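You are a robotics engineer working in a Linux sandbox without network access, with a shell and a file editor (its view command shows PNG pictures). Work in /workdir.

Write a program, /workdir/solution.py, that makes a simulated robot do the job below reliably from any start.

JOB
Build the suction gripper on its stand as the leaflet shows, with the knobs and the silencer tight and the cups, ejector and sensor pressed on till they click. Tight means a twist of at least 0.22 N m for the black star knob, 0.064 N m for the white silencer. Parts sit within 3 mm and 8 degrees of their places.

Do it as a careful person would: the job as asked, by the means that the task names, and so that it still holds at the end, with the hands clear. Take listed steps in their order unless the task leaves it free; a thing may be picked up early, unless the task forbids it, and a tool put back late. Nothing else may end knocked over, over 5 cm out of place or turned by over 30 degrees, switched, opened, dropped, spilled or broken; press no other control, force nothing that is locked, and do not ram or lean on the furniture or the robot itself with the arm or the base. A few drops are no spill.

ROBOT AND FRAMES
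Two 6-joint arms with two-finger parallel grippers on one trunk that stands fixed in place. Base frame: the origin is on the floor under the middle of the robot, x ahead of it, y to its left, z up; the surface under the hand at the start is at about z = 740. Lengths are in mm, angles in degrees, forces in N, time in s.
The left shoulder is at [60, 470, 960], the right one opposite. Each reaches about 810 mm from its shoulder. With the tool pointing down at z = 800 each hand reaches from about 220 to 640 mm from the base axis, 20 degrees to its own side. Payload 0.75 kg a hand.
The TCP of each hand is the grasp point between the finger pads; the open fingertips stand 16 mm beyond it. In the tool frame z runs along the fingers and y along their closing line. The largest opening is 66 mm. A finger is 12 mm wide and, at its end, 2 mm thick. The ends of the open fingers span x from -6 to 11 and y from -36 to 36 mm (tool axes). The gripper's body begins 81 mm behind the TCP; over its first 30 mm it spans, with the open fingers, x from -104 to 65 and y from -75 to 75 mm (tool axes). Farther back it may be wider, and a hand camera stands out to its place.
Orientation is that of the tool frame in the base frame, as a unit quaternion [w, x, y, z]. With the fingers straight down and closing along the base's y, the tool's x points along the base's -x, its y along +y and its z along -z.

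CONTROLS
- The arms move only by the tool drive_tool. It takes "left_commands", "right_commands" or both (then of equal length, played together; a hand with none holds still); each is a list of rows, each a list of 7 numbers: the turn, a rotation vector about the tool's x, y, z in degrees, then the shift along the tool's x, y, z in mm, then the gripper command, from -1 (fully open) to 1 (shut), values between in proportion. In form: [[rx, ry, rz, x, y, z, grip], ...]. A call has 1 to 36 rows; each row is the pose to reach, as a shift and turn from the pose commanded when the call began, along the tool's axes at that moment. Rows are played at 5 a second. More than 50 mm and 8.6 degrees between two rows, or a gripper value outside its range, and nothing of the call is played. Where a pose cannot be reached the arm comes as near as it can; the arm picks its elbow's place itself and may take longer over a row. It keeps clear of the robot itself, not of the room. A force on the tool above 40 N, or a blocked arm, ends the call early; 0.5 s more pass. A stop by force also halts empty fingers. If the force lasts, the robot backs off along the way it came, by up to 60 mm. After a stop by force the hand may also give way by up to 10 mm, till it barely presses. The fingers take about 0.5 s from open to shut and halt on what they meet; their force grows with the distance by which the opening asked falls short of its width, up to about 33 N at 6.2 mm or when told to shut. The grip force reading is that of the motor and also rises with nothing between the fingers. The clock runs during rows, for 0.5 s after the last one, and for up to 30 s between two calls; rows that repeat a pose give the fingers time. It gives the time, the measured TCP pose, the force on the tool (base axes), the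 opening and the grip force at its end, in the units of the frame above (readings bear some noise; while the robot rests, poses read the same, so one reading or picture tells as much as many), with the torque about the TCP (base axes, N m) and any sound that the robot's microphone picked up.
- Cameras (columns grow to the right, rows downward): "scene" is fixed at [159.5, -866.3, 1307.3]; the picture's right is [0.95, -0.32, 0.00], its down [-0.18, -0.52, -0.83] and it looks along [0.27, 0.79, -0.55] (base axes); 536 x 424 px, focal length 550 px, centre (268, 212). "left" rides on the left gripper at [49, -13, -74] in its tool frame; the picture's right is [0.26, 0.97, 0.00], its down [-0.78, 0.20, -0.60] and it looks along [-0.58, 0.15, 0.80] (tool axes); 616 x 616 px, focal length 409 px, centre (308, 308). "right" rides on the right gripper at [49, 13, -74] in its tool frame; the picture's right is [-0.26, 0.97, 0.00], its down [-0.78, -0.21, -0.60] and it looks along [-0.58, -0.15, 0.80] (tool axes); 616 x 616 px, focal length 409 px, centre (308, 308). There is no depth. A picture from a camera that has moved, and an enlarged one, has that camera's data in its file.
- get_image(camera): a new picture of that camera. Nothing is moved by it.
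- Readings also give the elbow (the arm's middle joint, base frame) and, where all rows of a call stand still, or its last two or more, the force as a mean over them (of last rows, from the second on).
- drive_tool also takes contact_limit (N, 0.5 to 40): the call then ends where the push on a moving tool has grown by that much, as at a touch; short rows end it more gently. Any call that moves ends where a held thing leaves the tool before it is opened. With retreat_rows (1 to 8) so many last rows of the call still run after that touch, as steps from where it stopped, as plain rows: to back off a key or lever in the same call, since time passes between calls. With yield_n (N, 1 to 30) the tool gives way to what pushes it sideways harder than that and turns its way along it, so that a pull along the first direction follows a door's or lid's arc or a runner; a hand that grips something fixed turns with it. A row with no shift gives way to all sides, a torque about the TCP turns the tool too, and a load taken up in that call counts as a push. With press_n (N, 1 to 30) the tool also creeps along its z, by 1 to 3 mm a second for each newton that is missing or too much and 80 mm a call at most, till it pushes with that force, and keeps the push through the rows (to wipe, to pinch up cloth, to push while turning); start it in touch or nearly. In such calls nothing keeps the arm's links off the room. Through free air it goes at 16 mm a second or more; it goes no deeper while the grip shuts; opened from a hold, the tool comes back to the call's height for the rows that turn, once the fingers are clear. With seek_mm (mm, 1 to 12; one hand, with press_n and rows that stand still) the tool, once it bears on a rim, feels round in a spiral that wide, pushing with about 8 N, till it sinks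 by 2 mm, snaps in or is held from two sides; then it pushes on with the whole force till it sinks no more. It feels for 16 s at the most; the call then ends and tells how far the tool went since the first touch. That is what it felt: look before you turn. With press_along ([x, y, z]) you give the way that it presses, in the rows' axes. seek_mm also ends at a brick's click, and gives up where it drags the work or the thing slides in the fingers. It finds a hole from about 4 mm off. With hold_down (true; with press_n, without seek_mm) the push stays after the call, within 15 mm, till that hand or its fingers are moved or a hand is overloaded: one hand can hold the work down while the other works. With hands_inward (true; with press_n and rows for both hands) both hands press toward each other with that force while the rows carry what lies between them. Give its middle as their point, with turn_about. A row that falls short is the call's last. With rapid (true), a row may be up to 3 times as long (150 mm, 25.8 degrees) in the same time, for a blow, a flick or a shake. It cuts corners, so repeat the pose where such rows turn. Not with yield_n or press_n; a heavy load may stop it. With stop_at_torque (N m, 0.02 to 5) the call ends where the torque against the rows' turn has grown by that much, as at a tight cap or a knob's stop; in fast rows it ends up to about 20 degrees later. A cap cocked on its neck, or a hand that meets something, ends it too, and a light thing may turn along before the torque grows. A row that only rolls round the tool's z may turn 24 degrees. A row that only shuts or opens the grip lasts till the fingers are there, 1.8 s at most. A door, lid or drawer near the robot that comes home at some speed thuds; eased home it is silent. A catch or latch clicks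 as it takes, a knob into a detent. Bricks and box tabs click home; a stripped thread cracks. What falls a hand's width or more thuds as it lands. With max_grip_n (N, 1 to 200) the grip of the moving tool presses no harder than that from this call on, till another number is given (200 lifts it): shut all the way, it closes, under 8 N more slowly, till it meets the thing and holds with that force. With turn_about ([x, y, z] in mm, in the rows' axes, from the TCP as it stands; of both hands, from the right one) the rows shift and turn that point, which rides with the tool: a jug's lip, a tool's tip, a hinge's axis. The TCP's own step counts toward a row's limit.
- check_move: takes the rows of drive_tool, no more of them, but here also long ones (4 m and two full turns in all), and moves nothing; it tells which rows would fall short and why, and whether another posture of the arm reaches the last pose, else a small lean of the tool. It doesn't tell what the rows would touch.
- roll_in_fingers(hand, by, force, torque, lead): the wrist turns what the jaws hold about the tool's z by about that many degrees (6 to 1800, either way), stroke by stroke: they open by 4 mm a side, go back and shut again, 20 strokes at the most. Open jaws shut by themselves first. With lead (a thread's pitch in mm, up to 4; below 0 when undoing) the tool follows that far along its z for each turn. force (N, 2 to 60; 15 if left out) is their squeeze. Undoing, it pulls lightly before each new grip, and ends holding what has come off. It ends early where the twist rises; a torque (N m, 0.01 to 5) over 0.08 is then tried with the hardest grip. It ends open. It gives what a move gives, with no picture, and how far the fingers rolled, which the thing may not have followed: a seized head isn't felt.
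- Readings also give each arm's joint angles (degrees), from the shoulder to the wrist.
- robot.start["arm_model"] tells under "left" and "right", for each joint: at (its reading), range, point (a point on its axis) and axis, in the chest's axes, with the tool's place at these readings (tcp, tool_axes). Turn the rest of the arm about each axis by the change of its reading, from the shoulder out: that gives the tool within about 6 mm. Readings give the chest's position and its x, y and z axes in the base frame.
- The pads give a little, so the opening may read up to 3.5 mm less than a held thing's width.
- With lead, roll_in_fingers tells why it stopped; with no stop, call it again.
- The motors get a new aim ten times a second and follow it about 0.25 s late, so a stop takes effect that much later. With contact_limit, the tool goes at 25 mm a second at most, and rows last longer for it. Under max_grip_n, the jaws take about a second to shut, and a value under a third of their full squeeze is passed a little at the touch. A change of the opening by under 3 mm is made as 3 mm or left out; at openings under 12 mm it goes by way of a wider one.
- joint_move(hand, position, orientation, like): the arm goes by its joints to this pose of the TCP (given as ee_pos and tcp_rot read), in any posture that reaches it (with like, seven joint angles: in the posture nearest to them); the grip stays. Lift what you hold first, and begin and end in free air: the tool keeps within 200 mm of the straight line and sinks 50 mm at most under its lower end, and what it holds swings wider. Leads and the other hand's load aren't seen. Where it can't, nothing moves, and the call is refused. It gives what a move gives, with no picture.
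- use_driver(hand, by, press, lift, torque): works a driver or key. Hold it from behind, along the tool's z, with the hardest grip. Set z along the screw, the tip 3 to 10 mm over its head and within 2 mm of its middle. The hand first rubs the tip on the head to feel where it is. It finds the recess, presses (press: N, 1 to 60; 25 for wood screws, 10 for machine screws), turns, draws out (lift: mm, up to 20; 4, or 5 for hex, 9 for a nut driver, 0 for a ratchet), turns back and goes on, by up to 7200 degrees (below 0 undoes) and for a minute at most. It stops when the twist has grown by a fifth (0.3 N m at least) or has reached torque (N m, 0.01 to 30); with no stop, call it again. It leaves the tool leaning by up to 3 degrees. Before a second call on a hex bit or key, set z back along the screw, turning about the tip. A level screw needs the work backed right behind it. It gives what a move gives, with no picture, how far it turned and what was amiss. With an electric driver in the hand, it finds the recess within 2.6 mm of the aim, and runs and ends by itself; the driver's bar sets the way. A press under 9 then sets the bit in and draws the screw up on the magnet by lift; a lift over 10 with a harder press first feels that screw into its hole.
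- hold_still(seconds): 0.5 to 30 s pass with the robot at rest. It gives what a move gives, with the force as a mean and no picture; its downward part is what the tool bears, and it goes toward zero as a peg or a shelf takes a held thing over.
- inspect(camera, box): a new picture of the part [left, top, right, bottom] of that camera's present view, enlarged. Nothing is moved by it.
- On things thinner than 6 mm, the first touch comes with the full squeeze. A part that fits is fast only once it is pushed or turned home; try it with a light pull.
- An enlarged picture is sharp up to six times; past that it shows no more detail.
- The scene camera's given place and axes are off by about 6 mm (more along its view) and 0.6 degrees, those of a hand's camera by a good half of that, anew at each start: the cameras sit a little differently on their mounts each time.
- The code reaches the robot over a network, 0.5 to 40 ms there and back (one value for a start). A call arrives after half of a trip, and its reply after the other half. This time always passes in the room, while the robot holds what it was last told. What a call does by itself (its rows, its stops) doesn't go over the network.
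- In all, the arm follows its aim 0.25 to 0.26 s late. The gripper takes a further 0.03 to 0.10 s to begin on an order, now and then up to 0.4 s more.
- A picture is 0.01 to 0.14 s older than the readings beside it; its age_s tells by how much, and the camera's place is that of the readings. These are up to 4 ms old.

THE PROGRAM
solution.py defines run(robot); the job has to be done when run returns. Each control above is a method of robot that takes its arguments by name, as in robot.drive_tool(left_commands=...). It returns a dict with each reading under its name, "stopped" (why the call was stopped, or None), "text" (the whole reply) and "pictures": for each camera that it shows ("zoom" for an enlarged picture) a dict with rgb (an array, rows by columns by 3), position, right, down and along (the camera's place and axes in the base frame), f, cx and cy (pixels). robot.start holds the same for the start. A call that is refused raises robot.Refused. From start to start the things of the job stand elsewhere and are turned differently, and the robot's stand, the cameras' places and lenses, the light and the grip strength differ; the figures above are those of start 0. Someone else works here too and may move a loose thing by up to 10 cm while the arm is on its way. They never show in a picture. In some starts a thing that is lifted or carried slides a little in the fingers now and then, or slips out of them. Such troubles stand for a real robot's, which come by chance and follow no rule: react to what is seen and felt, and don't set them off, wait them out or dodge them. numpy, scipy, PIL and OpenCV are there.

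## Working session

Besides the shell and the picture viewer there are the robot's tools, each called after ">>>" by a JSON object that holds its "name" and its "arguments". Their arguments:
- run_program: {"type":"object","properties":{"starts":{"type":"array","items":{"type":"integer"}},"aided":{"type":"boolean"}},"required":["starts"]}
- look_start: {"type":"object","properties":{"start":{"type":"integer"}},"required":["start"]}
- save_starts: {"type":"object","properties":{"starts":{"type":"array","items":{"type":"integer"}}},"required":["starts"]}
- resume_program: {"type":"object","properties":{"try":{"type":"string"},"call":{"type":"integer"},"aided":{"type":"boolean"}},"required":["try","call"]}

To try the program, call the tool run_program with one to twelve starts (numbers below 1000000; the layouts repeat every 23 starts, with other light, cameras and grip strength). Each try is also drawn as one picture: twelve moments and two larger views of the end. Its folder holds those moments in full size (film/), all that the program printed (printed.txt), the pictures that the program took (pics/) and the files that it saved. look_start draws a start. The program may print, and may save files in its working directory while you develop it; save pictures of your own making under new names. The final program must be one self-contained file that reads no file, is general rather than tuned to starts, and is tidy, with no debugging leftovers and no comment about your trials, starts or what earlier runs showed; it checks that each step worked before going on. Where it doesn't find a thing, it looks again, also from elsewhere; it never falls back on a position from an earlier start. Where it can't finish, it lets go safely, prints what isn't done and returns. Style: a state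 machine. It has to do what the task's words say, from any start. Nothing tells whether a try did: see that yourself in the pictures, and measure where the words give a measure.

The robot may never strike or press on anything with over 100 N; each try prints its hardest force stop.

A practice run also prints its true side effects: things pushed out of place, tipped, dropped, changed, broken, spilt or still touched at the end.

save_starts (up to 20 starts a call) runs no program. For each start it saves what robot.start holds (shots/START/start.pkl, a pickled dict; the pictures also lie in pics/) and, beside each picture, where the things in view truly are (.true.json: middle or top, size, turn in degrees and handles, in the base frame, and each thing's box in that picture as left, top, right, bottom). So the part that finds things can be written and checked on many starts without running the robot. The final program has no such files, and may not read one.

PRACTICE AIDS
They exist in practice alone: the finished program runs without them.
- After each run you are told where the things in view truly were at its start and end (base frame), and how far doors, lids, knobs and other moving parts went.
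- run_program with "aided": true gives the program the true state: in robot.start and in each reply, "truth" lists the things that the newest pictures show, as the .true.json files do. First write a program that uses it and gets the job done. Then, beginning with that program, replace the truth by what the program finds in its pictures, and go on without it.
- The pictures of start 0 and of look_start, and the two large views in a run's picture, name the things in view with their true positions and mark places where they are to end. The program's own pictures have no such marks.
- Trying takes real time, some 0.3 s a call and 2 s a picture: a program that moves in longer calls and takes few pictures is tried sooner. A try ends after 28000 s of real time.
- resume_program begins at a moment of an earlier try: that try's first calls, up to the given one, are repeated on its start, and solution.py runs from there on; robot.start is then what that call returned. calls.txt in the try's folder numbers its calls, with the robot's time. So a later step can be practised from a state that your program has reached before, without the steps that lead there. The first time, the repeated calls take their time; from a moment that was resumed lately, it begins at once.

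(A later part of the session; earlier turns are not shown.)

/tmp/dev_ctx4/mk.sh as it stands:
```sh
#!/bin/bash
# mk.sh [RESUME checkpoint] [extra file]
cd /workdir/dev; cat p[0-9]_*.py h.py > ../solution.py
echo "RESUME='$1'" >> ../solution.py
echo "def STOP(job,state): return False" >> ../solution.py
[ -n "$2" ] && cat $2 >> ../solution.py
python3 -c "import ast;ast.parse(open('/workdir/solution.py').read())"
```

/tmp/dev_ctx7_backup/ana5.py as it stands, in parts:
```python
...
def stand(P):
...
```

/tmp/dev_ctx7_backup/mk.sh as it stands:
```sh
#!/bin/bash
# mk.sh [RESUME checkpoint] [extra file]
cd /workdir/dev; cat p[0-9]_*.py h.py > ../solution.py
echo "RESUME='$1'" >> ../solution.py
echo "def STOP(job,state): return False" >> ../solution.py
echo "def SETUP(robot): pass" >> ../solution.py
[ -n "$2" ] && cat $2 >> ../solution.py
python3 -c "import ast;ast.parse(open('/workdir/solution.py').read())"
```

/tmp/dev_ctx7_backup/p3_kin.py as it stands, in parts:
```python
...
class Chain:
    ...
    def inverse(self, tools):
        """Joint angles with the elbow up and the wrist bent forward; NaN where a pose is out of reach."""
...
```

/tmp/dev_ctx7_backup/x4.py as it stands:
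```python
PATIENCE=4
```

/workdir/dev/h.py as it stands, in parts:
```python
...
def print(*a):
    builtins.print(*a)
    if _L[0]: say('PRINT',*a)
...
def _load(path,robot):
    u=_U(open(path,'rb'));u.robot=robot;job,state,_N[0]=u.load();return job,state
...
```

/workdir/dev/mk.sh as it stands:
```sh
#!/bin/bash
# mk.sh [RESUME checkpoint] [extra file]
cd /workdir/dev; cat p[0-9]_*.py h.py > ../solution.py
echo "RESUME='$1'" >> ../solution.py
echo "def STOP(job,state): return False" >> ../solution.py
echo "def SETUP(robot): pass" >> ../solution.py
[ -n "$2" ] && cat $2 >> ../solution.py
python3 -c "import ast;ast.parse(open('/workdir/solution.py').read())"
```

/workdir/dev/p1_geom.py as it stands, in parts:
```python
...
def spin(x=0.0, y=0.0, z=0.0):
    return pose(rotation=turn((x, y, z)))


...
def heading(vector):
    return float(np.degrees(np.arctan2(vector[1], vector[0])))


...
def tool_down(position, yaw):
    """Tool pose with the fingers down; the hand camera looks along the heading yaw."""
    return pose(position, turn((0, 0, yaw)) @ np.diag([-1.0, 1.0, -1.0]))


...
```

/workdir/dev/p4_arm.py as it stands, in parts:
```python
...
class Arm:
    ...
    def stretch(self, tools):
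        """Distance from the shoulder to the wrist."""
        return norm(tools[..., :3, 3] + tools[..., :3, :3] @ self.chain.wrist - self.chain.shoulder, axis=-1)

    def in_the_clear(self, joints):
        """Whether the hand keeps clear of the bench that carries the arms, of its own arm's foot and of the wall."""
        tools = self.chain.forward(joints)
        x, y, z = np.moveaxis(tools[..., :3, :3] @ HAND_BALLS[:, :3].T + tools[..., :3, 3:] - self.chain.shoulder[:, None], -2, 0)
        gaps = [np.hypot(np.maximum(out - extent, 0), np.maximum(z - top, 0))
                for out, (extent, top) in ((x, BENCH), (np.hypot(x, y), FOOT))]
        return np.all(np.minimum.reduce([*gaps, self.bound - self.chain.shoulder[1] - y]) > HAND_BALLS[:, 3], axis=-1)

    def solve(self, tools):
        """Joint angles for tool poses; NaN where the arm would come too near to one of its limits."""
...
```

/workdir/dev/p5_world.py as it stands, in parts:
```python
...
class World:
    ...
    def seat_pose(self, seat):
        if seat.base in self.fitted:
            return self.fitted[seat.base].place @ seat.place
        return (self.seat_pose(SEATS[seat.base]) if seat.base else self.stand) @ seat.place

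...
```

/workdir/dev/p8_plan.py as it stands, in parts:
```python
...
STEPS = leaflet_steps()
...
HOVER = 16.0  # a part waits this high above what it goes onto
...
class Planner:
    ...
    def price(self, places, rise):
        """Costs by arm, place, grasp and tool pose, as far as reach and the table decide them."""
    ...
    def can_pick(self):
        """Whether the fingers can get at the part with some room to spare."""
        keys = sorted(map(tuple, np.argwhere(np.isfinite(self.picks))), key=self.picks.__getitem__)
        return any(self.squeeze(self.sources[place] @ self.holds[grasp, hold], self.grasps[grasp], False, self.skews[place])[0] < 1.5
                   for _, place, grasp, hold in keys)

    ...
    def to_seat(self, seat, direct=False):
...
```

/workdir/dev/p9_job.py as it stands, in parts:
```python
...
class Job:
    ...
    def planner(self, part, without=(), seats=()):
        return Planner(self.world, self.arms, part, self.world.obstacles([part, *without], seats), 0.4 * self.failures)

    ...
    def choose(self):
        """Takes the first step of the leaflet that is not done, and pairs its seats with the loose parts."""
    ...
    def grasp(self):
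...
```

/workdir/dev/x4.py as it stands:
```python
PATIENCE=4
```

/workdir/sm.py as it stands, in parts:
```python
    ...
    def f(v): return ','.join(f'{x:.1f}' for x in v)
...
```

```bash
cd /workdir/dev; cat > t58.py <<'E'
from rp import *
from rp import _load
import dv
d='/workdir/runs/036_start15'
c=sorted(glob.glob(d+'/ck_*_choose.pkl'),key=lambda f:int(f.split('ck_')[1].split('_')[0]))[0]
job=_load(c,type('R',(),dict(start=None)))[0];w=job.world
for a in job.arms: a.bound=w.stand[1,3]+690
print(w.stand[:3,3],heading(w.stand[:3,0]),[a.offsets for a in job.arms])
job.asides=job.failures=0
for i in range(2):
    job.choose();p=job.part;w.loose.remove(p);p.place=w.seat_pose(job.seat);w.fitted[job.seat.name]=p
for p in [p for p in w.loose if p.kind=='knob']:
    pl=job.planner(p);print(p.middle,'can',pl.can_pick(),np.isfinite(pl.picks).sum((1,2,3)))
    for s in STEPS[1]:
        place=w.seat_pose(s)
        puts=pl.price([place],s.entry+HOVER)+np.array([g.seat_cost for g in pl.grasps])[:,None]
        print(s.name,place[:3,3],[[ (g.lean) for g,c in zip(pl.grasps,r[0].min(-1)) if np.isfinite(c)][:12] for r in puts])
        m=job.planner(p).to_seat(s);print('  ',m and (m.arm.side,m.grasp.lean,m.cost,m.seated))
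    print([[ (g.lean) for g,c in zip(pl.grasps,r[0].min(-1)) if np.isfinite(c)][:20] for r in pl.picks])
E
python3 t58.py; cd ..; python3 sm.py 036_start15 | sed 's/ b-\?[0-9]*:[0-9.]*//g; s/ \(part\|stand\|base\|seated\|load0\?\)[0-9]*\/[0-9]*//g; s/ h-\?[0-9.]*,[-0-9.]*,[-0-9.]*//g' | cut -c1-200 | head -12
```

```text
[349.42  31.37 740.  ] 0.20560495228312012 [array([ 0.57,  0.28, -0.31, -1.93,  0.63, -3.17]), array([ 0.59,  0.44, -0.71, -0.66, -0.04, -1.21])]
[230.08  25.46 752.88] can False [0 0]
left star knob [349.03 141.37 802.  ] [[np.int64(-22), np.int64(-15), np.int64(-8), np.int64(-4), np.int64(0), np.int64(4), np.int64(8), np.int64(15), np.int64(22), np.int64(-22), np.int64(-15), np.int64(-8)], []]
   None
right star knob [349.82 -78.63 802.  ] [[np.int64(-22), np.int64(-15), np.int64(15), np.int64(22), np.int64(-22), np.int64(-15), np.int64(15), np.int64(22)], [np.int64(-22), np.int64(-15), np.int64(-8), np.int64(-4), np.int64(0), np.int64(4), np.int64(8), np.int64(15), np.int64(22), np.int64(-22), np.int64(-15), np.int64(-8)]]
   None
[[], []]
[498.27  -6.59 752.82] can True [191 210]
left star knob [349.03 141.37 802.  ] [[np.int64(-22), np.int64(-15), np.int64(-8), np.int64(-4), np.int64(0), np.int64(4), np.int64(8), np.int64(15), np.int64(22), np.int64(-22), np.int64(-15), np.int64(-8)], []]
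   ('left', np.int64(-22), np.float32(3.5479918), False)
right star knob [349.82 -78.63 802.  ] [[np.int64(-22), np.int64(-15), np.int64(15), np.int64(22), np.int64(-22), np.int64(-15), np.int64(15), np.int64(22)], [np.int64(-22), np.int64(-15), np.int64(-8), np.int64(-4), np.int64(0), np.int64(4), np.int64(8), np.int64(15), np.int64(22), np.int64(-22), np.int64(-15), np.int64(-8)]]
   ('right', np.int64(-22), np.float32(3.5206738), False)
[[np.int64(-52), np.int64(-48), np.int64(-45), np.int64(-42), np.int64(-38), np.int64(-30), np.int64(-22), np.int64(15), np.int64(22), np.int64(30), np.int64(38), np.int64(42), np.int64(45), np.int64(48), np.int64(-52), np.int64(-48), np.int64(-45), np.int64(-42), np.int64(-38), np.int64(-30)], [np.int64(-52), np.int64(-48), np.int64(-45), np.int64(-42), np.int64(-38), np.int64(-30), np.int64(-22), np.int64(-15), np.int64(15), np.int64(22), np.int64(30), np.int64(38), np.int64(42), np.int64(45), np.int64(48), np.int64(-52), np.int64(-48), np.int64(-45), np.int64(-42), np.int64(-38)]]
== 036_start15
Larm@48 l0 w25.. IN0.5,-0.0,16.2 V0.1,-0.2,-0.9
Rarm@73 r0 w25.. IN0.4,0.4,16.3 V-0.2,-0.4,-0.7
Lknob@97 !no grasp is within reach RECOVER
Lknob@99 !no grasp is within reach RECOVER
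Lknob@101 !no grasp is within reach RECOVER
Lknob@103 !no grasp is within reach RECOVER FINISH !left star knob, right star knob, s !PRINT done 107 2 cpu 63 MB 357
```

```bash
cd /workdir/dev; cat p3_kin.py; cat >> t58.py <<'E'
p=[p for p in w.loose if p.kind=='knob'][0];print(p.place)
for a in job.arms:
  print(a.chain.limits.T,a.chain.wrist)
  for lean in (0,20,40):
    for yaw in range(0,360,60):
        t=tool_down(p.middle+(0,0,5),yaw)@spin(y=lean);j=a.chain.inverse(t)-a.offsets
        print(a.side,lean,yaw,j.round(),a.stretch(t).round(),a.in_the_clear(j),np.isfinite(a.solve(t)[0]))
E
python3 t58.py | tail -46
```

```text
# ---------------------------------------------------------------- arm kinematics

JOINTS = [0, 1, 3, 4, 5, 6]  # the moving ones among the seven that are read


def turns(axis, angles):
    """Rotation matrices about one coordinate axis (0, 1 or 2) for an array of angles."""
    angles = np.radians(angles)
    i, j = (axis + 1) % 3, (axis + 2) % 3
    result = np.zeros(np.shape(angles) + (3, 3))
    result[..., axis, axis] = 1
    result[..., i, i] = result[..., j, j] = np.cos(angles)
    result[..., j, i], result[..., i, j] = np.sin(angles), -np.sin(angles)
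    return result


class Chain:
    """Closed-form kinematics of one arm: waist, shoulder, elbow and a spherical wrist. Works on arrays of poses."""

    def __init__(self, model, chest):
        home, self.limits, axes, points = (np.array(model[key], float)[JOINTS] for key in ("at", "range", "axis", "point"))
        self.shoulder = points[1] + chest
        tool = pose(np.array(model["tcp"]) + chest, nearest_rotation(model["tool_axes"]))
        upper, fore = points[2] - points[1], points[4] - points[2]
        self.upper, self.fore = norm(upper), norm(fore)
        self.wrist = apply(inv(tool), points[4] + chest)
        waist = heading(points[4] - points[1])
        plane = turns(2, waist)
        self.signs = np.sign((axes * [EZ, plane[:, 1], plane[:, 1], fore, plane[:, 1], tool[:3, 2]]).sum(1))
        first, second = (-heading((link @ plane)[::2]) for link in (upper, fore))
        self.zero = np.r_[waist, first, second - first, self.signs[3:] * home[3:]] - self.signs * home
        self.flange = np.eye(3)
        self.flange = self.forward(home)[:3, :3].T @ tool[:3, :3]

    def links(self, joints):
        """Places of the elbow and the wrist, and the forearm's axes."""
        angles = self.zero + self.signs * joints
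        plane = turns(2, angles[..., 0])
        forearm = plane @ turns(1, angles[..., 1] + angles[..., 2])
        elbow = self.shoulder + self.upper * (plane @ turns(1, angles[..., 1]))[..., 0]
        return elbow, elbow + self.fore * forearm[..., 0], forearm

    def forward(self, joints):
        angles = self.zero + self.signs * joints
        _, wrist, forearm = self.links(joints)
        rotation = forearm @ turns(0, angles[..., 3]) @ turns(1, angles[..., 4]) @ turns(0, angles[..., 5]) @ self.flange
        result = np.zeros(wrist.shape[:-1] + (4, 4))
        result[..., :3, :3], result[..., :3, 3], result[..., 3, 3] = rotation, wrist - rotation @ self.wrist, 1
        return result

    def inverse(self, tools):
        """Joint angles with the elbow up and the wrist bent forward; NaN where a pose is out of reach."""
        reach = tools[..., :3, 3] + tools[..., :3, :3] @ self.wrist - self.shoulder
        distance = norm(reach, axis=-1)
        waist = np.degrees(np.arctan2(reach[..., 1], reach[..., 0]))
        slope = -np.degrees(np.arcsin(reach[..., 2] / distance))
        cosines = [(a ** 2 + distance ** 2 - b ** 2) / (2 * a * distance)
                   for a, b in ((self.upper, self.fore), (self.fore, self.upper))]
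        first, second = np.degrees(np.arccos(np.where(np.abs(cosines) <= 1, cosines, np.nan)))
        forearm = turns(2, waist) @ turns(1, slope + second)
        hand = np.swapaxes(forearm, -1, -2) @ tools[..., :3, :3] @ self.flange.T
        wrist = np.degrees([np.arctan2(hand[..., 1, 0], -hand[..., 2, 0]), np.arccos(np.clip(hand[..., 0, 0], -1, 1)),
                            np.arctan2(hand[..., 0, 1], hand[..., 0, 2])])
        return wrap((np.stack([waist, slope - first, first + second, *wrist], axis=-1) - self.zero) * self.signs)
   ('right', np.int64(-22), np.float32(3.5206738), False)
[[np.int64(-52), np.int64(-48), np.int64(-45), np.int64(-42), np.int64(-38), np.int64(-30), np.int64(-22), np.int64(15), np.int64(22), np.int64(30), np.int64(38), np.int64(42), np.int64(45), np.int64(48), np.int64(-52), np.int64(-48), np.int64(-45), np.int64(-42), np.int64(-38), np.int64(-30)], [np.int64(-52), np.int64(-48), np.int64(-45), np.int64(-42), np.int64(-38), np.int64(-30), np.int64(-22), np.int64(-15), np.int64(15), np.int64(22), np.int64(30), np.int64(38), np.int64(42), np.int64(45), np.int64(48), np.int64(-52), np.int64(-48), np.int64(-45), np.int64(-42), np.int64(-38)]]
[[ -0.89  -0.47  -0.01 230.21]
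 [ -0.47   0.89  -0.01  25.52]
 [  0.01   0.    -1.   765.88]
 [  0.     0.     0.     1.  ]]
[[-175. -104.    2. -175. -105. -175.]
 [ 175.   70.  178.  175.  126.  175.]] [  -0.08   -0.08 -199.74]
left 0 0 [68. 41. 88.  2. 50. 72.] 476.0 False False
left 0 60 [ 68.  41.  88.   2.  50. 132.] 476.0 False False
left 0 120 [  68.   41.   88.    2.   50. -168.] 476.0 False False
left 0 180 [  68.   41.   88.    2.   50. -108.] 476.0 True True
left 0 240 [ 69.  41.  88.   2.  50. -48.] 476.0 False False
left 0 300 [68. 41. 88.  2. 50. 12.] 476.0 False False
left 20 0 [61. 47. 79. 21. 65. 55.] 505.0 True True
left 20 60 [ 61.  37.  99.  31.  36. 102.] 436.0 True True
left 20 120 [  70.   34.  107.   -8.   20. -157.] 409.0 False False
left 20 180 [ 77.  40.  94. -26.  45. -80.] 456.0 False False
left 20 240 [ 74.  50.  73. -13.  72. -36.] 522.0 False False
left 20 300 [67. 54. 64.  5. 81. 10.] 544.0 True True
left 40 0 [56. 57. 66. 34. 83. 48.] 538.0 True True
left 40 60 [ 54.  39. 106.  71.  38.  60.] 410.0 True True
left 40 120 [  72.   33.  120. -145.   14.  -19.] 353.0 False False
left 40 180 [ 84.  43.  96. -53.  51. -53.] 449.0 False False
left 40 240 [ 79.  63.  52. -23.  96. -33.] 568.0 False False
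left 40 300 [ 67.  80.  17.   7. 122.  12.] 605.0 True False
[[-175. -104.    2. -175. -105. -175.]
 [ 175.   70.  178.  175.  126.  175.]] [  -0.14    0.08 -199.74]
right 0 0 [70. 49. 72.  1. 59. 72.] 524.0 False False
right 0 60 [70. 49. 72.  1. 59. 12.] 524.0 False False
right 0 120 [ 70.  49.  72.   1.  59. -48.] 524.0 False False
right 0 180 [  70.   49.   72.    1.   59. -108.] 524.0 True True
right 0 240 [  70.   49.   72.    1.   59. -168.] 524.0 False False
right 0 300 [ 70.  49.  72.   1.  59. 132.] 524.0 False False
right 20 0 [64. 55. 61. 19. 73. 58.] 550.0 True True
right 20 60 [69. 67. 37.  4. 96. 11.] 591.0 True True
right 20 120 [ 76.  61.  51. -13.  84. -39.] 571.0 False False
right 20 180 [ 78.  47.  79. -24.  53. -86.] 506.0 False False
right 20 240 [  72.   40.   94.   -9.   27. -159.] 457.0 False False
right 20 300 [ 64.  43.  87.  26.  42. 108.] 482.0 True True
right 40 0 [58. 67. 45. 34. 92. 54.] 581.0 True True
right 40 60 [68. nan nan nan nan nan] 652.0 False False
right 40 120 [80. nan nan nan nan nan] 618.0 False False
right 40 180 [ 85.  50.  81. -49.  57. -63.] 500.0 False False
right 40 240 [  74.   37.  109. -119.   11.  -48.] 401.0 False False
right 40 300 [58. 43. 95. 64. 39. 69.] 453.0 True True
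```

```bash
cd /workdir/dev; ./mk.sh "" x4.py
```

```text
(no output)
```

>>> {"name": "run_program", "arguments": {"starts": [0,1,9,11,12,13,15,18], "aided": true}}

```text
start 0: the program ran to its end; ended at 1869 s after 917 calls; force stops 0; side effects: none; picture: runs/037_start0/film.png
truly, at the start (base frame, mm): green spring middle [282.0, 51.0, 751.0], turned 8.0 degrees; red cross arm middle [293.0, 291.0, 769.0], turned 178.0 degrees; red cross arm middle [439.0, -327.0, 769.0], turned 88.0 degrees; green spring middle [383.0, 207.0, 751.0], turned 109.0 degrees; green spring middle [352.0, -380.0, 751.0], turned -180.0 degrees; brass collar middle [672.0, 312.0, 746.0], turned -124.0 degrees; brass collar middle [404.0, 397.0, 746.0], turned -12.0 degrees; brass collar middle [458.0, -387.0, 746.0], turned -145.0 degrees; green spring middle [515.0, -47.0, 751.0], turned -8.0 degrees; brass collar middle [618.0, -192.0, 746.0], turned 17.0 degrees; blue suction cup middle [454.0, 236.0, 754.0], turned -178.0 degrees; blue suction cup middle [556.0, 267.0, 754.0], turned 123.0 degrees; black star knob middle [454.0, 178.0, 753.0], turned 115.0 degrees; blue suction cup middle [335.0, -439.0, 754.0], turned 33.0 degrees; blue suction cup middle [280.0, -285.0, 754.0], turned 65.0 degrees; grey vacuum ejector middle [536.0, 193.0, 751.0], turned -45.0 degrees
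truly, at the end (base frame, mm): green spring middle [466.0, 90.0, 813.0], turned -34.0 degrees; red cross arm middle [400.0, 91.0, 819.0], turned -91.0 degrees; red cross arm middle [399.0, -130.0, 819.0], turned 89.0 degrees; green spring middle [334.0, 92.0, 813.0], turned 112.0 degrees; green spring middle [334.0, -128.0, 813.0], turned -154.0 degrees; brass collar middle [466.0, 90.0, 830.0], turned -156.0 degrees; brass collar middle [335.0, 92.0, 830.0], turned -40.0 degrees; brass collar middle [334.0, -129.0, 830.0], turned -113.0 degrees; green spring middle [465.0, -130.0, 813.0], turned 10.0 degrees; brass collar middle [466.0, -130.0, 830.0], turned 33.0 degrees; blue suction cup middle [334.0, 92.0, 851.0], turned 166.0 degrees; blue suction cup middle [466.0, 90.0, 851.0], turned 93.0 degrees; black star knob middle [401.0, 91.0, 815.0], turned 107.0 degrees; blue suction cup middle [333.0, -129.0, 851.0], turned 75.0 degrees; blue suction cup middle [465.0, -130.0, 851.0], turned 68.0 degrees; grey vacuum ejector middle [400.0, 9.0, 808.0], turned -90.0 degrees
The suction gripper is built.
done 917 19 cpu 171 MB 357

start 1: the program ran to its end; ended at 2023 s after 980 calls; force stops 0; side effects: none; picture: runs/037_start1/film.png
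truly, at the start (base frame, mm): green spring middle [285.0, 169.0, 751.0], turned 162.0 degrees; red cross arm middle [453.0, 234.0, 769.0], turned -84.0 degrees; red cross arm middle [673.0, -339.0, 769.0], turned 19.0 degrees; green spring middle [435.0, 315.0, 751.0], turned -99.0 degrees; green spring middle [531.0, -185.0, 751.0], turned -34.0 degrees; brass collar middle [580.0, 102.0, 746.0], turned 146.0 degrees; brass collar middle [641.0, 405.0, 746.0], turned 83.0 degrees; brass collar middle [603.0, -423.0, 746.0], turned 96.0 degrees; green spring middle [608.0, 141.0, 751.0], turned 137.0 degrees; brass collar middle [513.0, -225.0, 746.0], turned 118.0 degrees; blue suction cup middle [476.0, 393.0, 754.0], turned -14.0 degrees; blue suction cup middle [450.0, 510.0, 754.0], turned -72.0 degrees; black star knob middle [597.0, 201.0, 753.0], turned 153.0 degrees; blue suction cup middle [327.0, -391.0, 754.0], turned 128.0 degrees; blue suction cup middle [351.0, -70.0, 754.0], turned 63.0 degrees; grey vacuum ejector middle [635.0, 271.0, 751.0], turned -78.0 degrees
truly, at the end (base frame, mm): green spring middle [516.0, 140.0, 813.0], turned 161.0 degrees; red cross arm middle [450.0, 141.0, 819.0], turned -90.0 degrees; red cross arm middle [448.0, -79.0, 819.0], turned -90.0 degrees; green spring middle [384.0, 141.0, 813.0], turned -113.0 degrees; green spring middle [514.0, -79.0, 813.0], turned -6.0 degrees; brass collar middle [516.0, 140.0, 830.0], turned 6.0 degrees; brass collar middle [385.0, 141.0, 830.0], turned 39.0 degrees; brass collar middle [514.0, -79.0, 830.0], turned 176.0 degrees; green spring middle [383.0, -79.0, 813.0], turned 110.0 degrees; brass collar middle [382.0, -79.0, 830.0], turned 133.0 degrees; blue suction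 cup middle [516.0, 140.0, 851.0], turned -59.0 degrees; blue suction cup middle [384.0, 141.0, 851.0], turned -119.0 degrees; black star knob middle [450.0, 141.0, 815.0], turned 109.0 degrees; blue suction cup middle [382.0, -79.0, 851.0], turned 153.0 degrees; blue suction cup middle [514.0, -79.0, 851.0], turned 124.0 degrees; grey vacuum ejector middle [450.0, 59.0, 807.0], turned 90.0 degrees
silencer, thumb: the part does not click
The suction gripper is built.
done 980 19 cpu 187 MB 377

start 9: the program ran to its end; ended at 1519 s after 744 calls; force stops 0; side effects: none; picture: runs/037_start9/film.png
truly, at the start (base frame, mm): green spring middle [484.0, 128.0, 751.0], turned -178.0 degrees; red cross arm middle [278.0, 315.0, 769.0], turned 76.0 degrees; red cross arm middle [372.0, -262.0, 769.0], turned 111.0 degrees; green spring middle [239.0, -110.0, 751.0], turned -141.0 degrees; brass collar middle [477.0, 244.0, 746.0], turned 43.0 degrees; brass collar middle [379.0, 196.0, 746.0], turned 49.0 degrees; brass collar middle [519.0, -215.0, 746.0], turned 126.0 degrees; green spring middle [492.0, 23.0, 751.0], turned -173.0 degrees; blue suction cup middle [441.0, 328.0, 754.0], turned 117.0 degrees; blue suction cup middle [524.0, 201.0, 754.0], turned -49.0 degrees; black star knob middle [482.0, -77.0, 753.0], turned -130.0 degrees; blue suction cup middle [548.0, -278.0, 754.0], turned 22.0 degrees; blue suction cup middle [369.0, -492.0, 754.0], turned 75.0 degrees; grey vacuum ejector middle [529.0, 351.0, 751.0], turned 162.0 degrees; black star knob middle [618.0, -261.0, 753.0], turned 76.0 degrees; white silencer middle [466.0, -341.0, 749.0], turned 104.0 degrees
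truly, at the end (base frame, mm): green spring middle [416.0, 91.0, 813.0], turned 139.0 degrees; red cross arm middle [350.0, 90.0, 819.0], turned 90.0 degrees; red cross arm middle [349.0, -130.0, 819.0], turned 90.0 degrees; green spring middle [284.0, 90.0, 813.0], turned -172.0 degrees; green spring middle [283.0, -130.0, 813.0], turned -51.0 degrees; brass collar middle [417.0, 90.0, 830.0], turned 25.0 degrees; brass collar middle [284.0, 90.0, 830.0], turned 34.0 degrees; brass collar middle [415.0, -130.0, 830.0], turned 142.0 degrees; green spring middle [415.0, -130.0, 813.0], turned -163.0 degrees; blue suction cup middle [441.0, 328.0, 754.0], turned 117.0 degrees; blue suction cup middle [524.0, 201.0, 754.0], turned -49.0 degrees; black star knob middle [349.0, -130.0, 815.0], turned -158.0 degrees; blue suction cup middle [548.0, -278.0, 754.0], turned 22.0 degrees; blue suction cup middle [369.0, -492.0, 754.0], turned 75.0 degrees; grey vacuum ejector middle [350.0, 8.0, 808.0], turned -90.0 degrees; black star knob middle [350.0, 90.0, 815.0], turned 98.0 degrees
right near collar, approach: no grasp is within reach
right near collar, approach: no grasp is within reach
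right near collar, approach: no grasp is within reach
right near collar, approach: no grasp is within reach
Not done: right near collar, left far cup, left near cup, right far cup, right near cup.
done 744 14 cpu 156 MB 357

start 11: the program ran to its end; ended at 1856 s after 896 calls; force stops 0; side effects: none; picture: runs/037_start11/film.png
truly, at the start (base frame, mm): green spring middle [496.0, 4.0, 751.0], turned -93.0 degrees; red cross arm middle [393.0, 444.0, 769.0], turned 160.0 degrees; red cross arm middle [410.0, -142.0, 769.0], turned 95.0 degrees; green spring middle [469.0, 328.0, 751.0], turned 158.0 degrees; green spring middle [502.0, 148.0, 751.0], turned 3.0 degrees; brass collar middle [538.0, 311.0, 746.0], turned 92.0 degrees; brass collar middle [678.0, 285.0, 746.0], turned 52.0 degrees; brass collar middle [244.0, 25.0, 746.0], turned -87.0 degrees; green spring middle [403.0, -337.0, 751.0], turned 142.0 degrees; brass collar middle [455.0, -208.0, 746.0], turned -84.0 degrees; blue suction cup middle [526.0, 588.0, 754.0], turned 100.0 degrees; blue suction cup middle [285.0, 379.0, 754.0], turned 14.0 degrees; black star knob middle [487.0, 222.0, 753.0], turned -138.0 degrees; blue suction cup middle [261.0, -180.0, 754.0], turned 74.0 degrees; blue suction cup middle [458.0, -277.0, 754.0], turned -57.0 degrees; grey vacuum ejector middle [522.0, 439.0, 751.0], turned -16.0 degrees
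truly, at the end (base frame, mm): red cross arm middle [351.0, 241.0, 819.0], turned 89.0 degrees; red cross arm middle [349.0, 21.0, 819.0], turned 89.0 degrees; green spring middle [417.0, 240.0, 813.0], turned 156.0 degrees; brass collar middle [417.0, 240.0, 830.0], turned 96.0 degrees; blue suction cup middle [285.0, 242.0, 851.0], turned 37.0 degrees; blue suction cup middle [417.0, 240.0, 851.0], turned 12.0 degrees; black star knob middle [351.0, 241.0, 815.0], turned -59.0 degrees; blue suction cup middle [283.0, 22.0, 851.0], turned 73.0 degrees; blue suction cup middle [415.0, 20.0, 851.0], turned -14.0 degrees; grey vacuum ejector middle [350.0, 159.0, 808.0], turned 90.0 degrees; black star knob middle [349.0, 21.0, 815.0], turned -71.0 degrees; white silencer middle [350.0, 159.0, 833.0], turned -33.0 degrees; part sensor middle [349.0, 85.0, 812.0], turned -14.0 degrees
left star knob, grasp: the fingers have missed the part
The suction gripper is built.
done 896 19 cpu 173 MB 355

start 12: the program ran to its end; ended at 1772 s after 870 calls; force stops 0; side effects: none; picture: runs/037_start12/film.png
truly, at the start (base frame, mm): green spring middle [621.0, 281.0, 751.0], turned 62.0 degrees; red cross arm middle [427.0, 269.0, 769.0], turned 132.0 degrees; red cross arm middle [308.0, -284.0, 769.0], turned -106.0 degrees; green spring middle [547.0, 431.0, 751.0], turned -83.0 degrees; green spring middle [502.0, -289.0, 751.0], turned 174.0 degrees; brass collar middle [577.0, 131.0, 746.0], turned -104.0 degrees; brass collar middle [511.0, 150.0, 746.0], turned 87.0 degrees; brass collar middle [608.0, -222.0, 746.0], turned 98.0 degrees; green spring middle [551.0, -108.0, 751.0], turned -159.0 degrees; brass collar middle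 [561.0, -64.0, 746.0], turned 167.0 degrees; blue suction cup middle [574.0, 351.0, 754.0], turned -40.0 degrees; black star knob middle [567.0, 186.0, 753.0], turned 124.0 degrees; blue suction cup middle [548.0, -315.0, 754.0], turned -156.0 degrees; grey vacuum ejector middle [253.0, 226.0, 751.0], turned -10.0 degrees; black star knob middle [563.0, -258.0, 753.0], turned 176.0 degrees; white silencer middle [355.0, -366.0, 749.0], turned 127.0 degrees
truly, at the end (base frame, mm): green spring middle [467.0, 91.0, 813.0], turned 29.0 degrees; red cross arm middle [402.0, 91.0, 819.0], turned 90.0 degrees; red cross arm middle [398.0, -130.0, 819.0], turned -91.0 degrees; brass collar middle [468.0, 91.0, 830.0], turned -115.0 degrees; blue suction cup middle [336.0, 92.0, 851.0], turned -143.0 degrees; blue suction cup middle [468.0, 91.0, 851.0], turned -71.0 degrees; black star knob middle [401.0, 91.0, 815.0], turned 74.0 degrees; blue suction cup middle [464.0, -130.0, 851.0], turned 17.0 degrees; blue suction cup middle [332.0, -129.0, 851.0], turned -126.0 degrees; grey vacuum ejector middle [400.0, 9.0, 808.0], turned 90.0 degrees; black star knob middle [399.0, -129.0, 815.0], turned 168.0 degrees; white silencer middle [400.0, 9.0, 833.0], turned -136.0 degrees; part sensor middle [400.0, -65.0, 812.0], turned 2.0 degrees
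The suction gripper is built.
done 870 19 cpu 148 MB 356

start 13: the program ran to its end; ended at 1860 s after 905 calls; force stops 0; side effects: none; picture: runs/037_start13/film.png
truly, at the start (base frame, mm): green spring middle [555.0, -61.0, 751.0], turned 177.0 degrees; red cross arm middle [364.0, 299.0, 769.0], turned -83.0 degrees; red cross arm middle [346.0, -301.0, 769.0], turned -83.0 degrees; green spring middle [560.0, 162.0, 751.0], turned -12.0 degrees; green spring middle [623.0, 220.0, 751.0], turned 123.0 degrees; brass collar middle [532.0, 330.0, 746.0], turned -10.0 degrees; brass collar middle [653.0, -225.0, 746.0], turned 31.0 degrees; green spring middle [546.0, -105.0, 751.0], turned -16.0 degrees; brass collar middle [580.0, -195.0, 746.0], turned 64.0 degrees; blue suction cup middle [607.0, 355.0, 754.0], turned 32.0 degrees; blue suction cup middle [713.0, 348.0, 754.0], turned -66.0 degrees; black star knob middle [539.0, 68.0, 753.0], turned -69.0 degrees; blue suction cup middle [265.0, -169.0, 754.0], turned -162.0 degrees; blue suction cup middle [510.0, -248.0, 754.0], turned 146.0 degrees; grey vacuum ejector middle [464.0, 384.0, 751.0], turned 143.0 degrees; black star knob middle [515.0, -156.0, 753.0], turned -133.0 degrees
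truly, at the end (base frame, mm): red cross arm middle [399.0, 191.0, 819.0], turned -90.0 degrees; green spring middle [464.0, 191.0, 813.0], turned -13.0 degrees; brass collar middle [464.0, 191.0, 830.0], turned -141.0 degrees; blue suction cup middle [333.0, 191.0, 851.0], turned -1.0 degrees; blue suction cup middle [465.0, 191.0, 851.0], turned -129.0 degrees; black star knob middle [399.0, 191.0, 815.0], turned -97.0 degrees; grey vacuum ejector middle [399.0, 109.0, 808.0], turned 90.0 degrees; white silencer middle [399.0, 109.0, 833.0], turned -59.0 degrees
The suction gripper is built.
done 905 19 cpu 163 MB 358

start 15: the program ran to its end; ended at 1788 s after 882 calls; force stops 0; side effects: none; picture: runs/037_start15/film.png
truly, at the start (base frame, mm): green spring middle [467.0, 178.0, 751.0], turned -21.0 degrees; red cross arm middle [416.0, 286.0, 769.0], turned -92.0 degrees; red cross arm middle [337.0, -380.0, 769.0], turned -106.0 degrees; green spring middle [460.0, 455.0, 751.0], turned -15.0 degrees; green spring middle [517.0, 42.0, 751.0], turned 36.0 degrees; brass collar middle [297.0, 364.0, 746.0], turned 62.0 degrees; brass collar middle [221.0, 326.0, 746.0], turned -88.0 degrees; brass collar middle [454.0, -235.0, 746.0], turned 120.0 degrees; green spring middle [257.0, -281.0, 751.0], turned -111.0 degrees; brass collar middle [324.0, -308.0, 746.0], turned 3.0 degrees; blue suction cup middle [302.0, 229.0, 754.0], turned 70.0 degrees; blue suction cup middle [230.0, 424.0, 754.0], turned 98.0 degrees; black star knob middle [499.0, -9.0, 753.0], turned -129.0 degrees; blue suction cup middle [458.0, -123.0, 754.0], turned -8.0 degrees; blue suction cup middle [585.0, -341.0, 754.0], turned 33.0 degrees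; grey vacuum ejector middle [478.0, 124.0, 751.0], turned 19.0 degrees
truly, at the end (base frame, mm): green spring middle [284.0, 141.0, 813.0], turned -69.0 degrees; red cross arm middle [349.0, 141.0, 819.0], turned -90.0 degrees; red cross arm middle [349.0, -79.0, 819.0], turned -91.0 degrees; green spring middle [286.0, -89.0, 813.0], turned 10.0 degrees; brass collar middle [284.0, 141.0, 830.0], turned 33.0 degrees; brass collar middle [415.0, 141.0, 830.0], turned -174.0 degrees; brass collar middle [414.0, -80.0, 830.0], turned 150.0 degrees; green spring middle [414.0, -80.0, 813.0], turned -112.0 degrees; brass collar middle [283.0, -78.0, 829.0], turned 33.0 degrees; blue suction cup middle [415.0, 141.0, 851.0], turned 99.0 degrees; blue suction cup middle [283.0, 141.0, 851.0], turned 50.0 degrees; black star knob middle [349.0, -79.0, 815.0], turned -149.0 degrees; blue suction cup middle [283.0, -78.0, 851.0], turned 52.0 degrees; blue suction cup middle [415.0, -80.0, 851.0], turned 79.0 degrees; grey vacuum ejector middle [350.0, 59.0, 808.0], turned 90.0 degrees; black star knob middle [350.0, 141.0, 815.0], turned -143.0 degrees
The suction gripper is built.
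done 882 19 cpu 166 MB 357

start 18: the program ran to its end; ended at 2060 s after 1053 calls; force stops 0; side effects: none; picture: runs/037_start18/film.png
truly, at the start (base frame, mm): red cross arm middle [372.0, 223.0, 769.0], turned -89.0 degrees; red cross arm middle [312.0, -245.0, 769.0], turned -116.0 degrees; green spring middle [579.0, 102.0, 751.0], turned 16.0 degrees; brass collar middle [487.0, 246.0, 746.0], turned 123.0 degrees; brass collar middle [341.0, 419.0, 746.0], turned -66.0 degrees; brass collar middle [532.0, -363.0, 746.0], turned 118.0 degrees; green spring middle [248.0, -475.0, 751.0], turned -143.0 degrees; brass collar middle [510.0, -126.0, 746.0], turned -81.0 degrees; blue suction cup middle [324.0, 289.0, 754.0], turned 56.0 degrees; blue suction cup middle [416.0, 300.0, 754.0], turned -131.0 degrees; black star knob middle [478.0, 305.0, 753.0], turned 31.0 degrees; blue suction cup middle [552.0, -430.0, 754.0], turned 155.0 degrees; blue suction cup middle [461.0, -382.0, 754.0], turned -130.0 degrees; grey vacuum ejector middle [527.0, 186.0, 751.0], turned 105.0 degrees; black star knob middle [526.0, -30.0, 753.0], turned -109.0 degrees; white silencer middle [518.0, -306.0, 749.0], turned -113.0 degrees
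truly, at the end (base frame, mm): red cross arm middle [400.0, 91.0, 819.0], turned -90.0 degrees; green spring middle [466.0, 91.0, 813.0], turned -22.0 degrees; brass collar middle [466.0, 91.0, 830.0], turned 115.0 degrees; blue suction cup middle [466.0, 91.0, 851.0], turned 43.0 degrees; blue suction cup middle [334.0, 92.0, 851.0], turned -148.0 degrees; black star knob middle [400.0, 91.0, 815.0], turned -13.0 degrees; blue suction cup middle [334.0, -130.0, 851.0], turned -109.0 degrees; grey vacuum ejector middle [399.0, 9.0, 807.0], turned 90.0 degrees; black star knob middle [400.0, -129.0, 815.0], turned -156.0 degrees; white silencer middle [399.0, 9.0, 833.0], turned -124.0 degrees; part sensor middle [400.0, -65.0, 812.0], turned 45.0 degrees
silencer, align: the part does not show in the fingers
silencer, thumb: the part does not click
right near spring, grasp: the hand does not settle over the part
The suction gripper is built.
done 1053 19 cpu 177 MB 355
```

```bash
cd /workdir; cat > st.sh <<'E'
#!/bin/bash
python3 sm.py "$@" | sed 's/ b-\?[0-9]*:[0-9.]*//g; s/ \(part\|stand\|base\|seated\|load0\?\)[0-9]*\/[0-9]*//g; s/ h-\?[0-9.]*,[-0-9.]*,[-0-9.]*//g' | cut -c1-${W:-200}
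E
chmod +x st.sh; ./st.sh 037_start15; cat sm.py | head -60
```

```text
== 037_start15
Larm@48 l0 w25.. IN-0.8,0.3,18.3 V0.1,0.4,0.3
Rarm@71 r0 w25... IN0.4,1.1,24.1 IN0.2,1.3,15.1 V-0.6,-0.1,0.6
Lknob@100 l0 w32.. IN-0.1,-0.9,7.5 V-0.1,0.1,0.3
Rknob@201 r-22 w32. DOWN mv4.3,3.7,0.6
Rknob@224 r0 w33... IN0.0,0.9,7.5 V0.0,0.3,0.4
sensor@331 r52 w17. DOWN
sensor@350 r0 w16.. IN0.2,-0.6,6.1 <snap 18.75> V-0.4,0.1,0.5
ejector@378 l-4 w34. DOWN
ejector@400 l-42 w55. DOWN
ejector@422 l0 w21.. IN-0.5,-0.5,0.8 <snap 21.6> V0.2,-0.0,-0.1
silencer@450 r48 w17. DOWN
silencer@470 r-8 w16.. IN0.5,0.8,7.8 IN-0.2,-0.1,3.3 V0.4,-0.3,1.4 V-0.1,0.1,0.3
Lfar spring@560 l0 w12.. IN0.9,-1.3,39.1 V0.2,0.0,-0.0
Lnear spring@583 l4 w12.. IN0.1,-0.0,40.7 V-0.4,-0.3,-0.3
Rnear spring@606 r0 w11.. IN0.5,0.6,42.2 V-0.0,0.1,-0.0
Rfar spring@629 l-15 w12... IN0.0,-5.2,43.1 V-0.0,-0.2,0.9 V0.0,0.1,-0.2 V0.5,-0.1,-0.0
Rfar collar@659 r0 w14... IN-0.4,0.7,17.6 V-1.2,0.6,-0.5
Lnear collar@683 l4 w15.. IN-0.8,0.9,18.5 V-0.7,0.0,-0.8
Rnear collar@704 r-4 w15 pm-0.3,1.0,2.1.. IN-0.3,0.9,20.1 V0.0,0.2,-1.4
Lfar collar@729 l8 w14.... IN-1.0,0.7,18.0 V-0.7,-0.7,-0.2
Lfar cup@767 l0 w18.. IN-0.2,-0.4,10.9 IN-0.3,-0.2,1.6 <snap 18.18> V-0.8,0.4,0.8
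Rfar cup@797 r0 w18... IN-0.9,0.1,6.8 <snap 22.29> V-0.6,0.7,-0.6
Rnear cup@825 r-4 w17... IN0.4,0.6,6.3 <snap 18.61> V-1.8,0.4,-1.3
Lnear cup@855 l4 w17.. IN-0.3,-0.3,9.3 <snap 17.7> V-1.1,-0.4,-0.8 FINISH !PRINT The suction gripper is built !PRINT done 882 19 cpu 166 MB 357
"""sm.py RUN.. : one line per move"""
import sys,glob,re
for run in sys.argv[1:]:
  for d in sorted(glob.glob(f'/workdir/runs/{run}*')):
    print('==',d.split('/')[-1]);line='';st=''
    def nums(s): return [float(x) for x in re.findall(r'-?\d+\.?\d*(?:e-?\d+)?',s)]
    def f(v): return ','.join(f'{x:.1f}' for x in v)
    for l in open(d+'/log.txt'):
        t=l.strip()
        if not l.startswith(' '):
            st=t.split()[0]
            if st=='approach':
                if line: print(line)
                line=re.sub(r'approach |star |cross ','',t).replace('left ','L').replace('right ','R').replace(' @','@')
            elif st=='set_down': line+=' DOWN'
            elif st in('recover','look_round','search','finish','thumb'): line+=' '+st.upper()
        elif t.startswith('move '): w=t.split();line+=f' {w[1][0]}{w[3]}'
        elif re.match(r'(part|load0?|stand|base|seated) sup',t):
            v=nums(t.split('sup')[1])
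            if v[0]<0.7: line+=f' {t.split()[0]}{int(v[0]*100)}/{int(v[1])}'
        elif t.startswith('moved'):
            v=nums(t)
            if max(map(abs,v[3:]))>3: line+=' mv'+f(v[3:])
        elif t.startswith('closed'): v=nums(t);line+=f' w{v[0]:.0f}'+(' pm'+f(v[4:]) if max(map(abs,v[4:]))>2 else '')
        elif t.startswith('in hand'): ih=nums(t)
        elif t.startswith('OFFSET'):
            v=nums(t)
            if st=='insert': line+=' IN'+f(v[:3])+' h'+f([ih[1],ih[3],ih[5]])
            elif st=='align': line+='.'
        elif t.startswith('VERIFY'): v=nums(t);line+=' V'+f(v[3:])
        elif t.startswith('PRINT'): line+=' !'+t.split(': ')[-1][:34]
        elif t.startswith('bite'): v=nums(t);line+=f' b{v[0]:.0f}:{v[1]:.2f}' if v[1]>0.22 else ''
        elif re.match(r'\d+ \d+s',t):
            if 'seek_mm' in t: line+=' SEEK'
            if 'heard' in t: line+=' <'+t.split('heard: ')[1].split()[0]+' '+t.split(' F[')[1].split(']')[0].split(', ')[2]+'>'
            if 'stopped' in t: line+=' STOP('+t.split()[0]+':'+t.split('): ')[-1][:38]+')'
    print(line)
```

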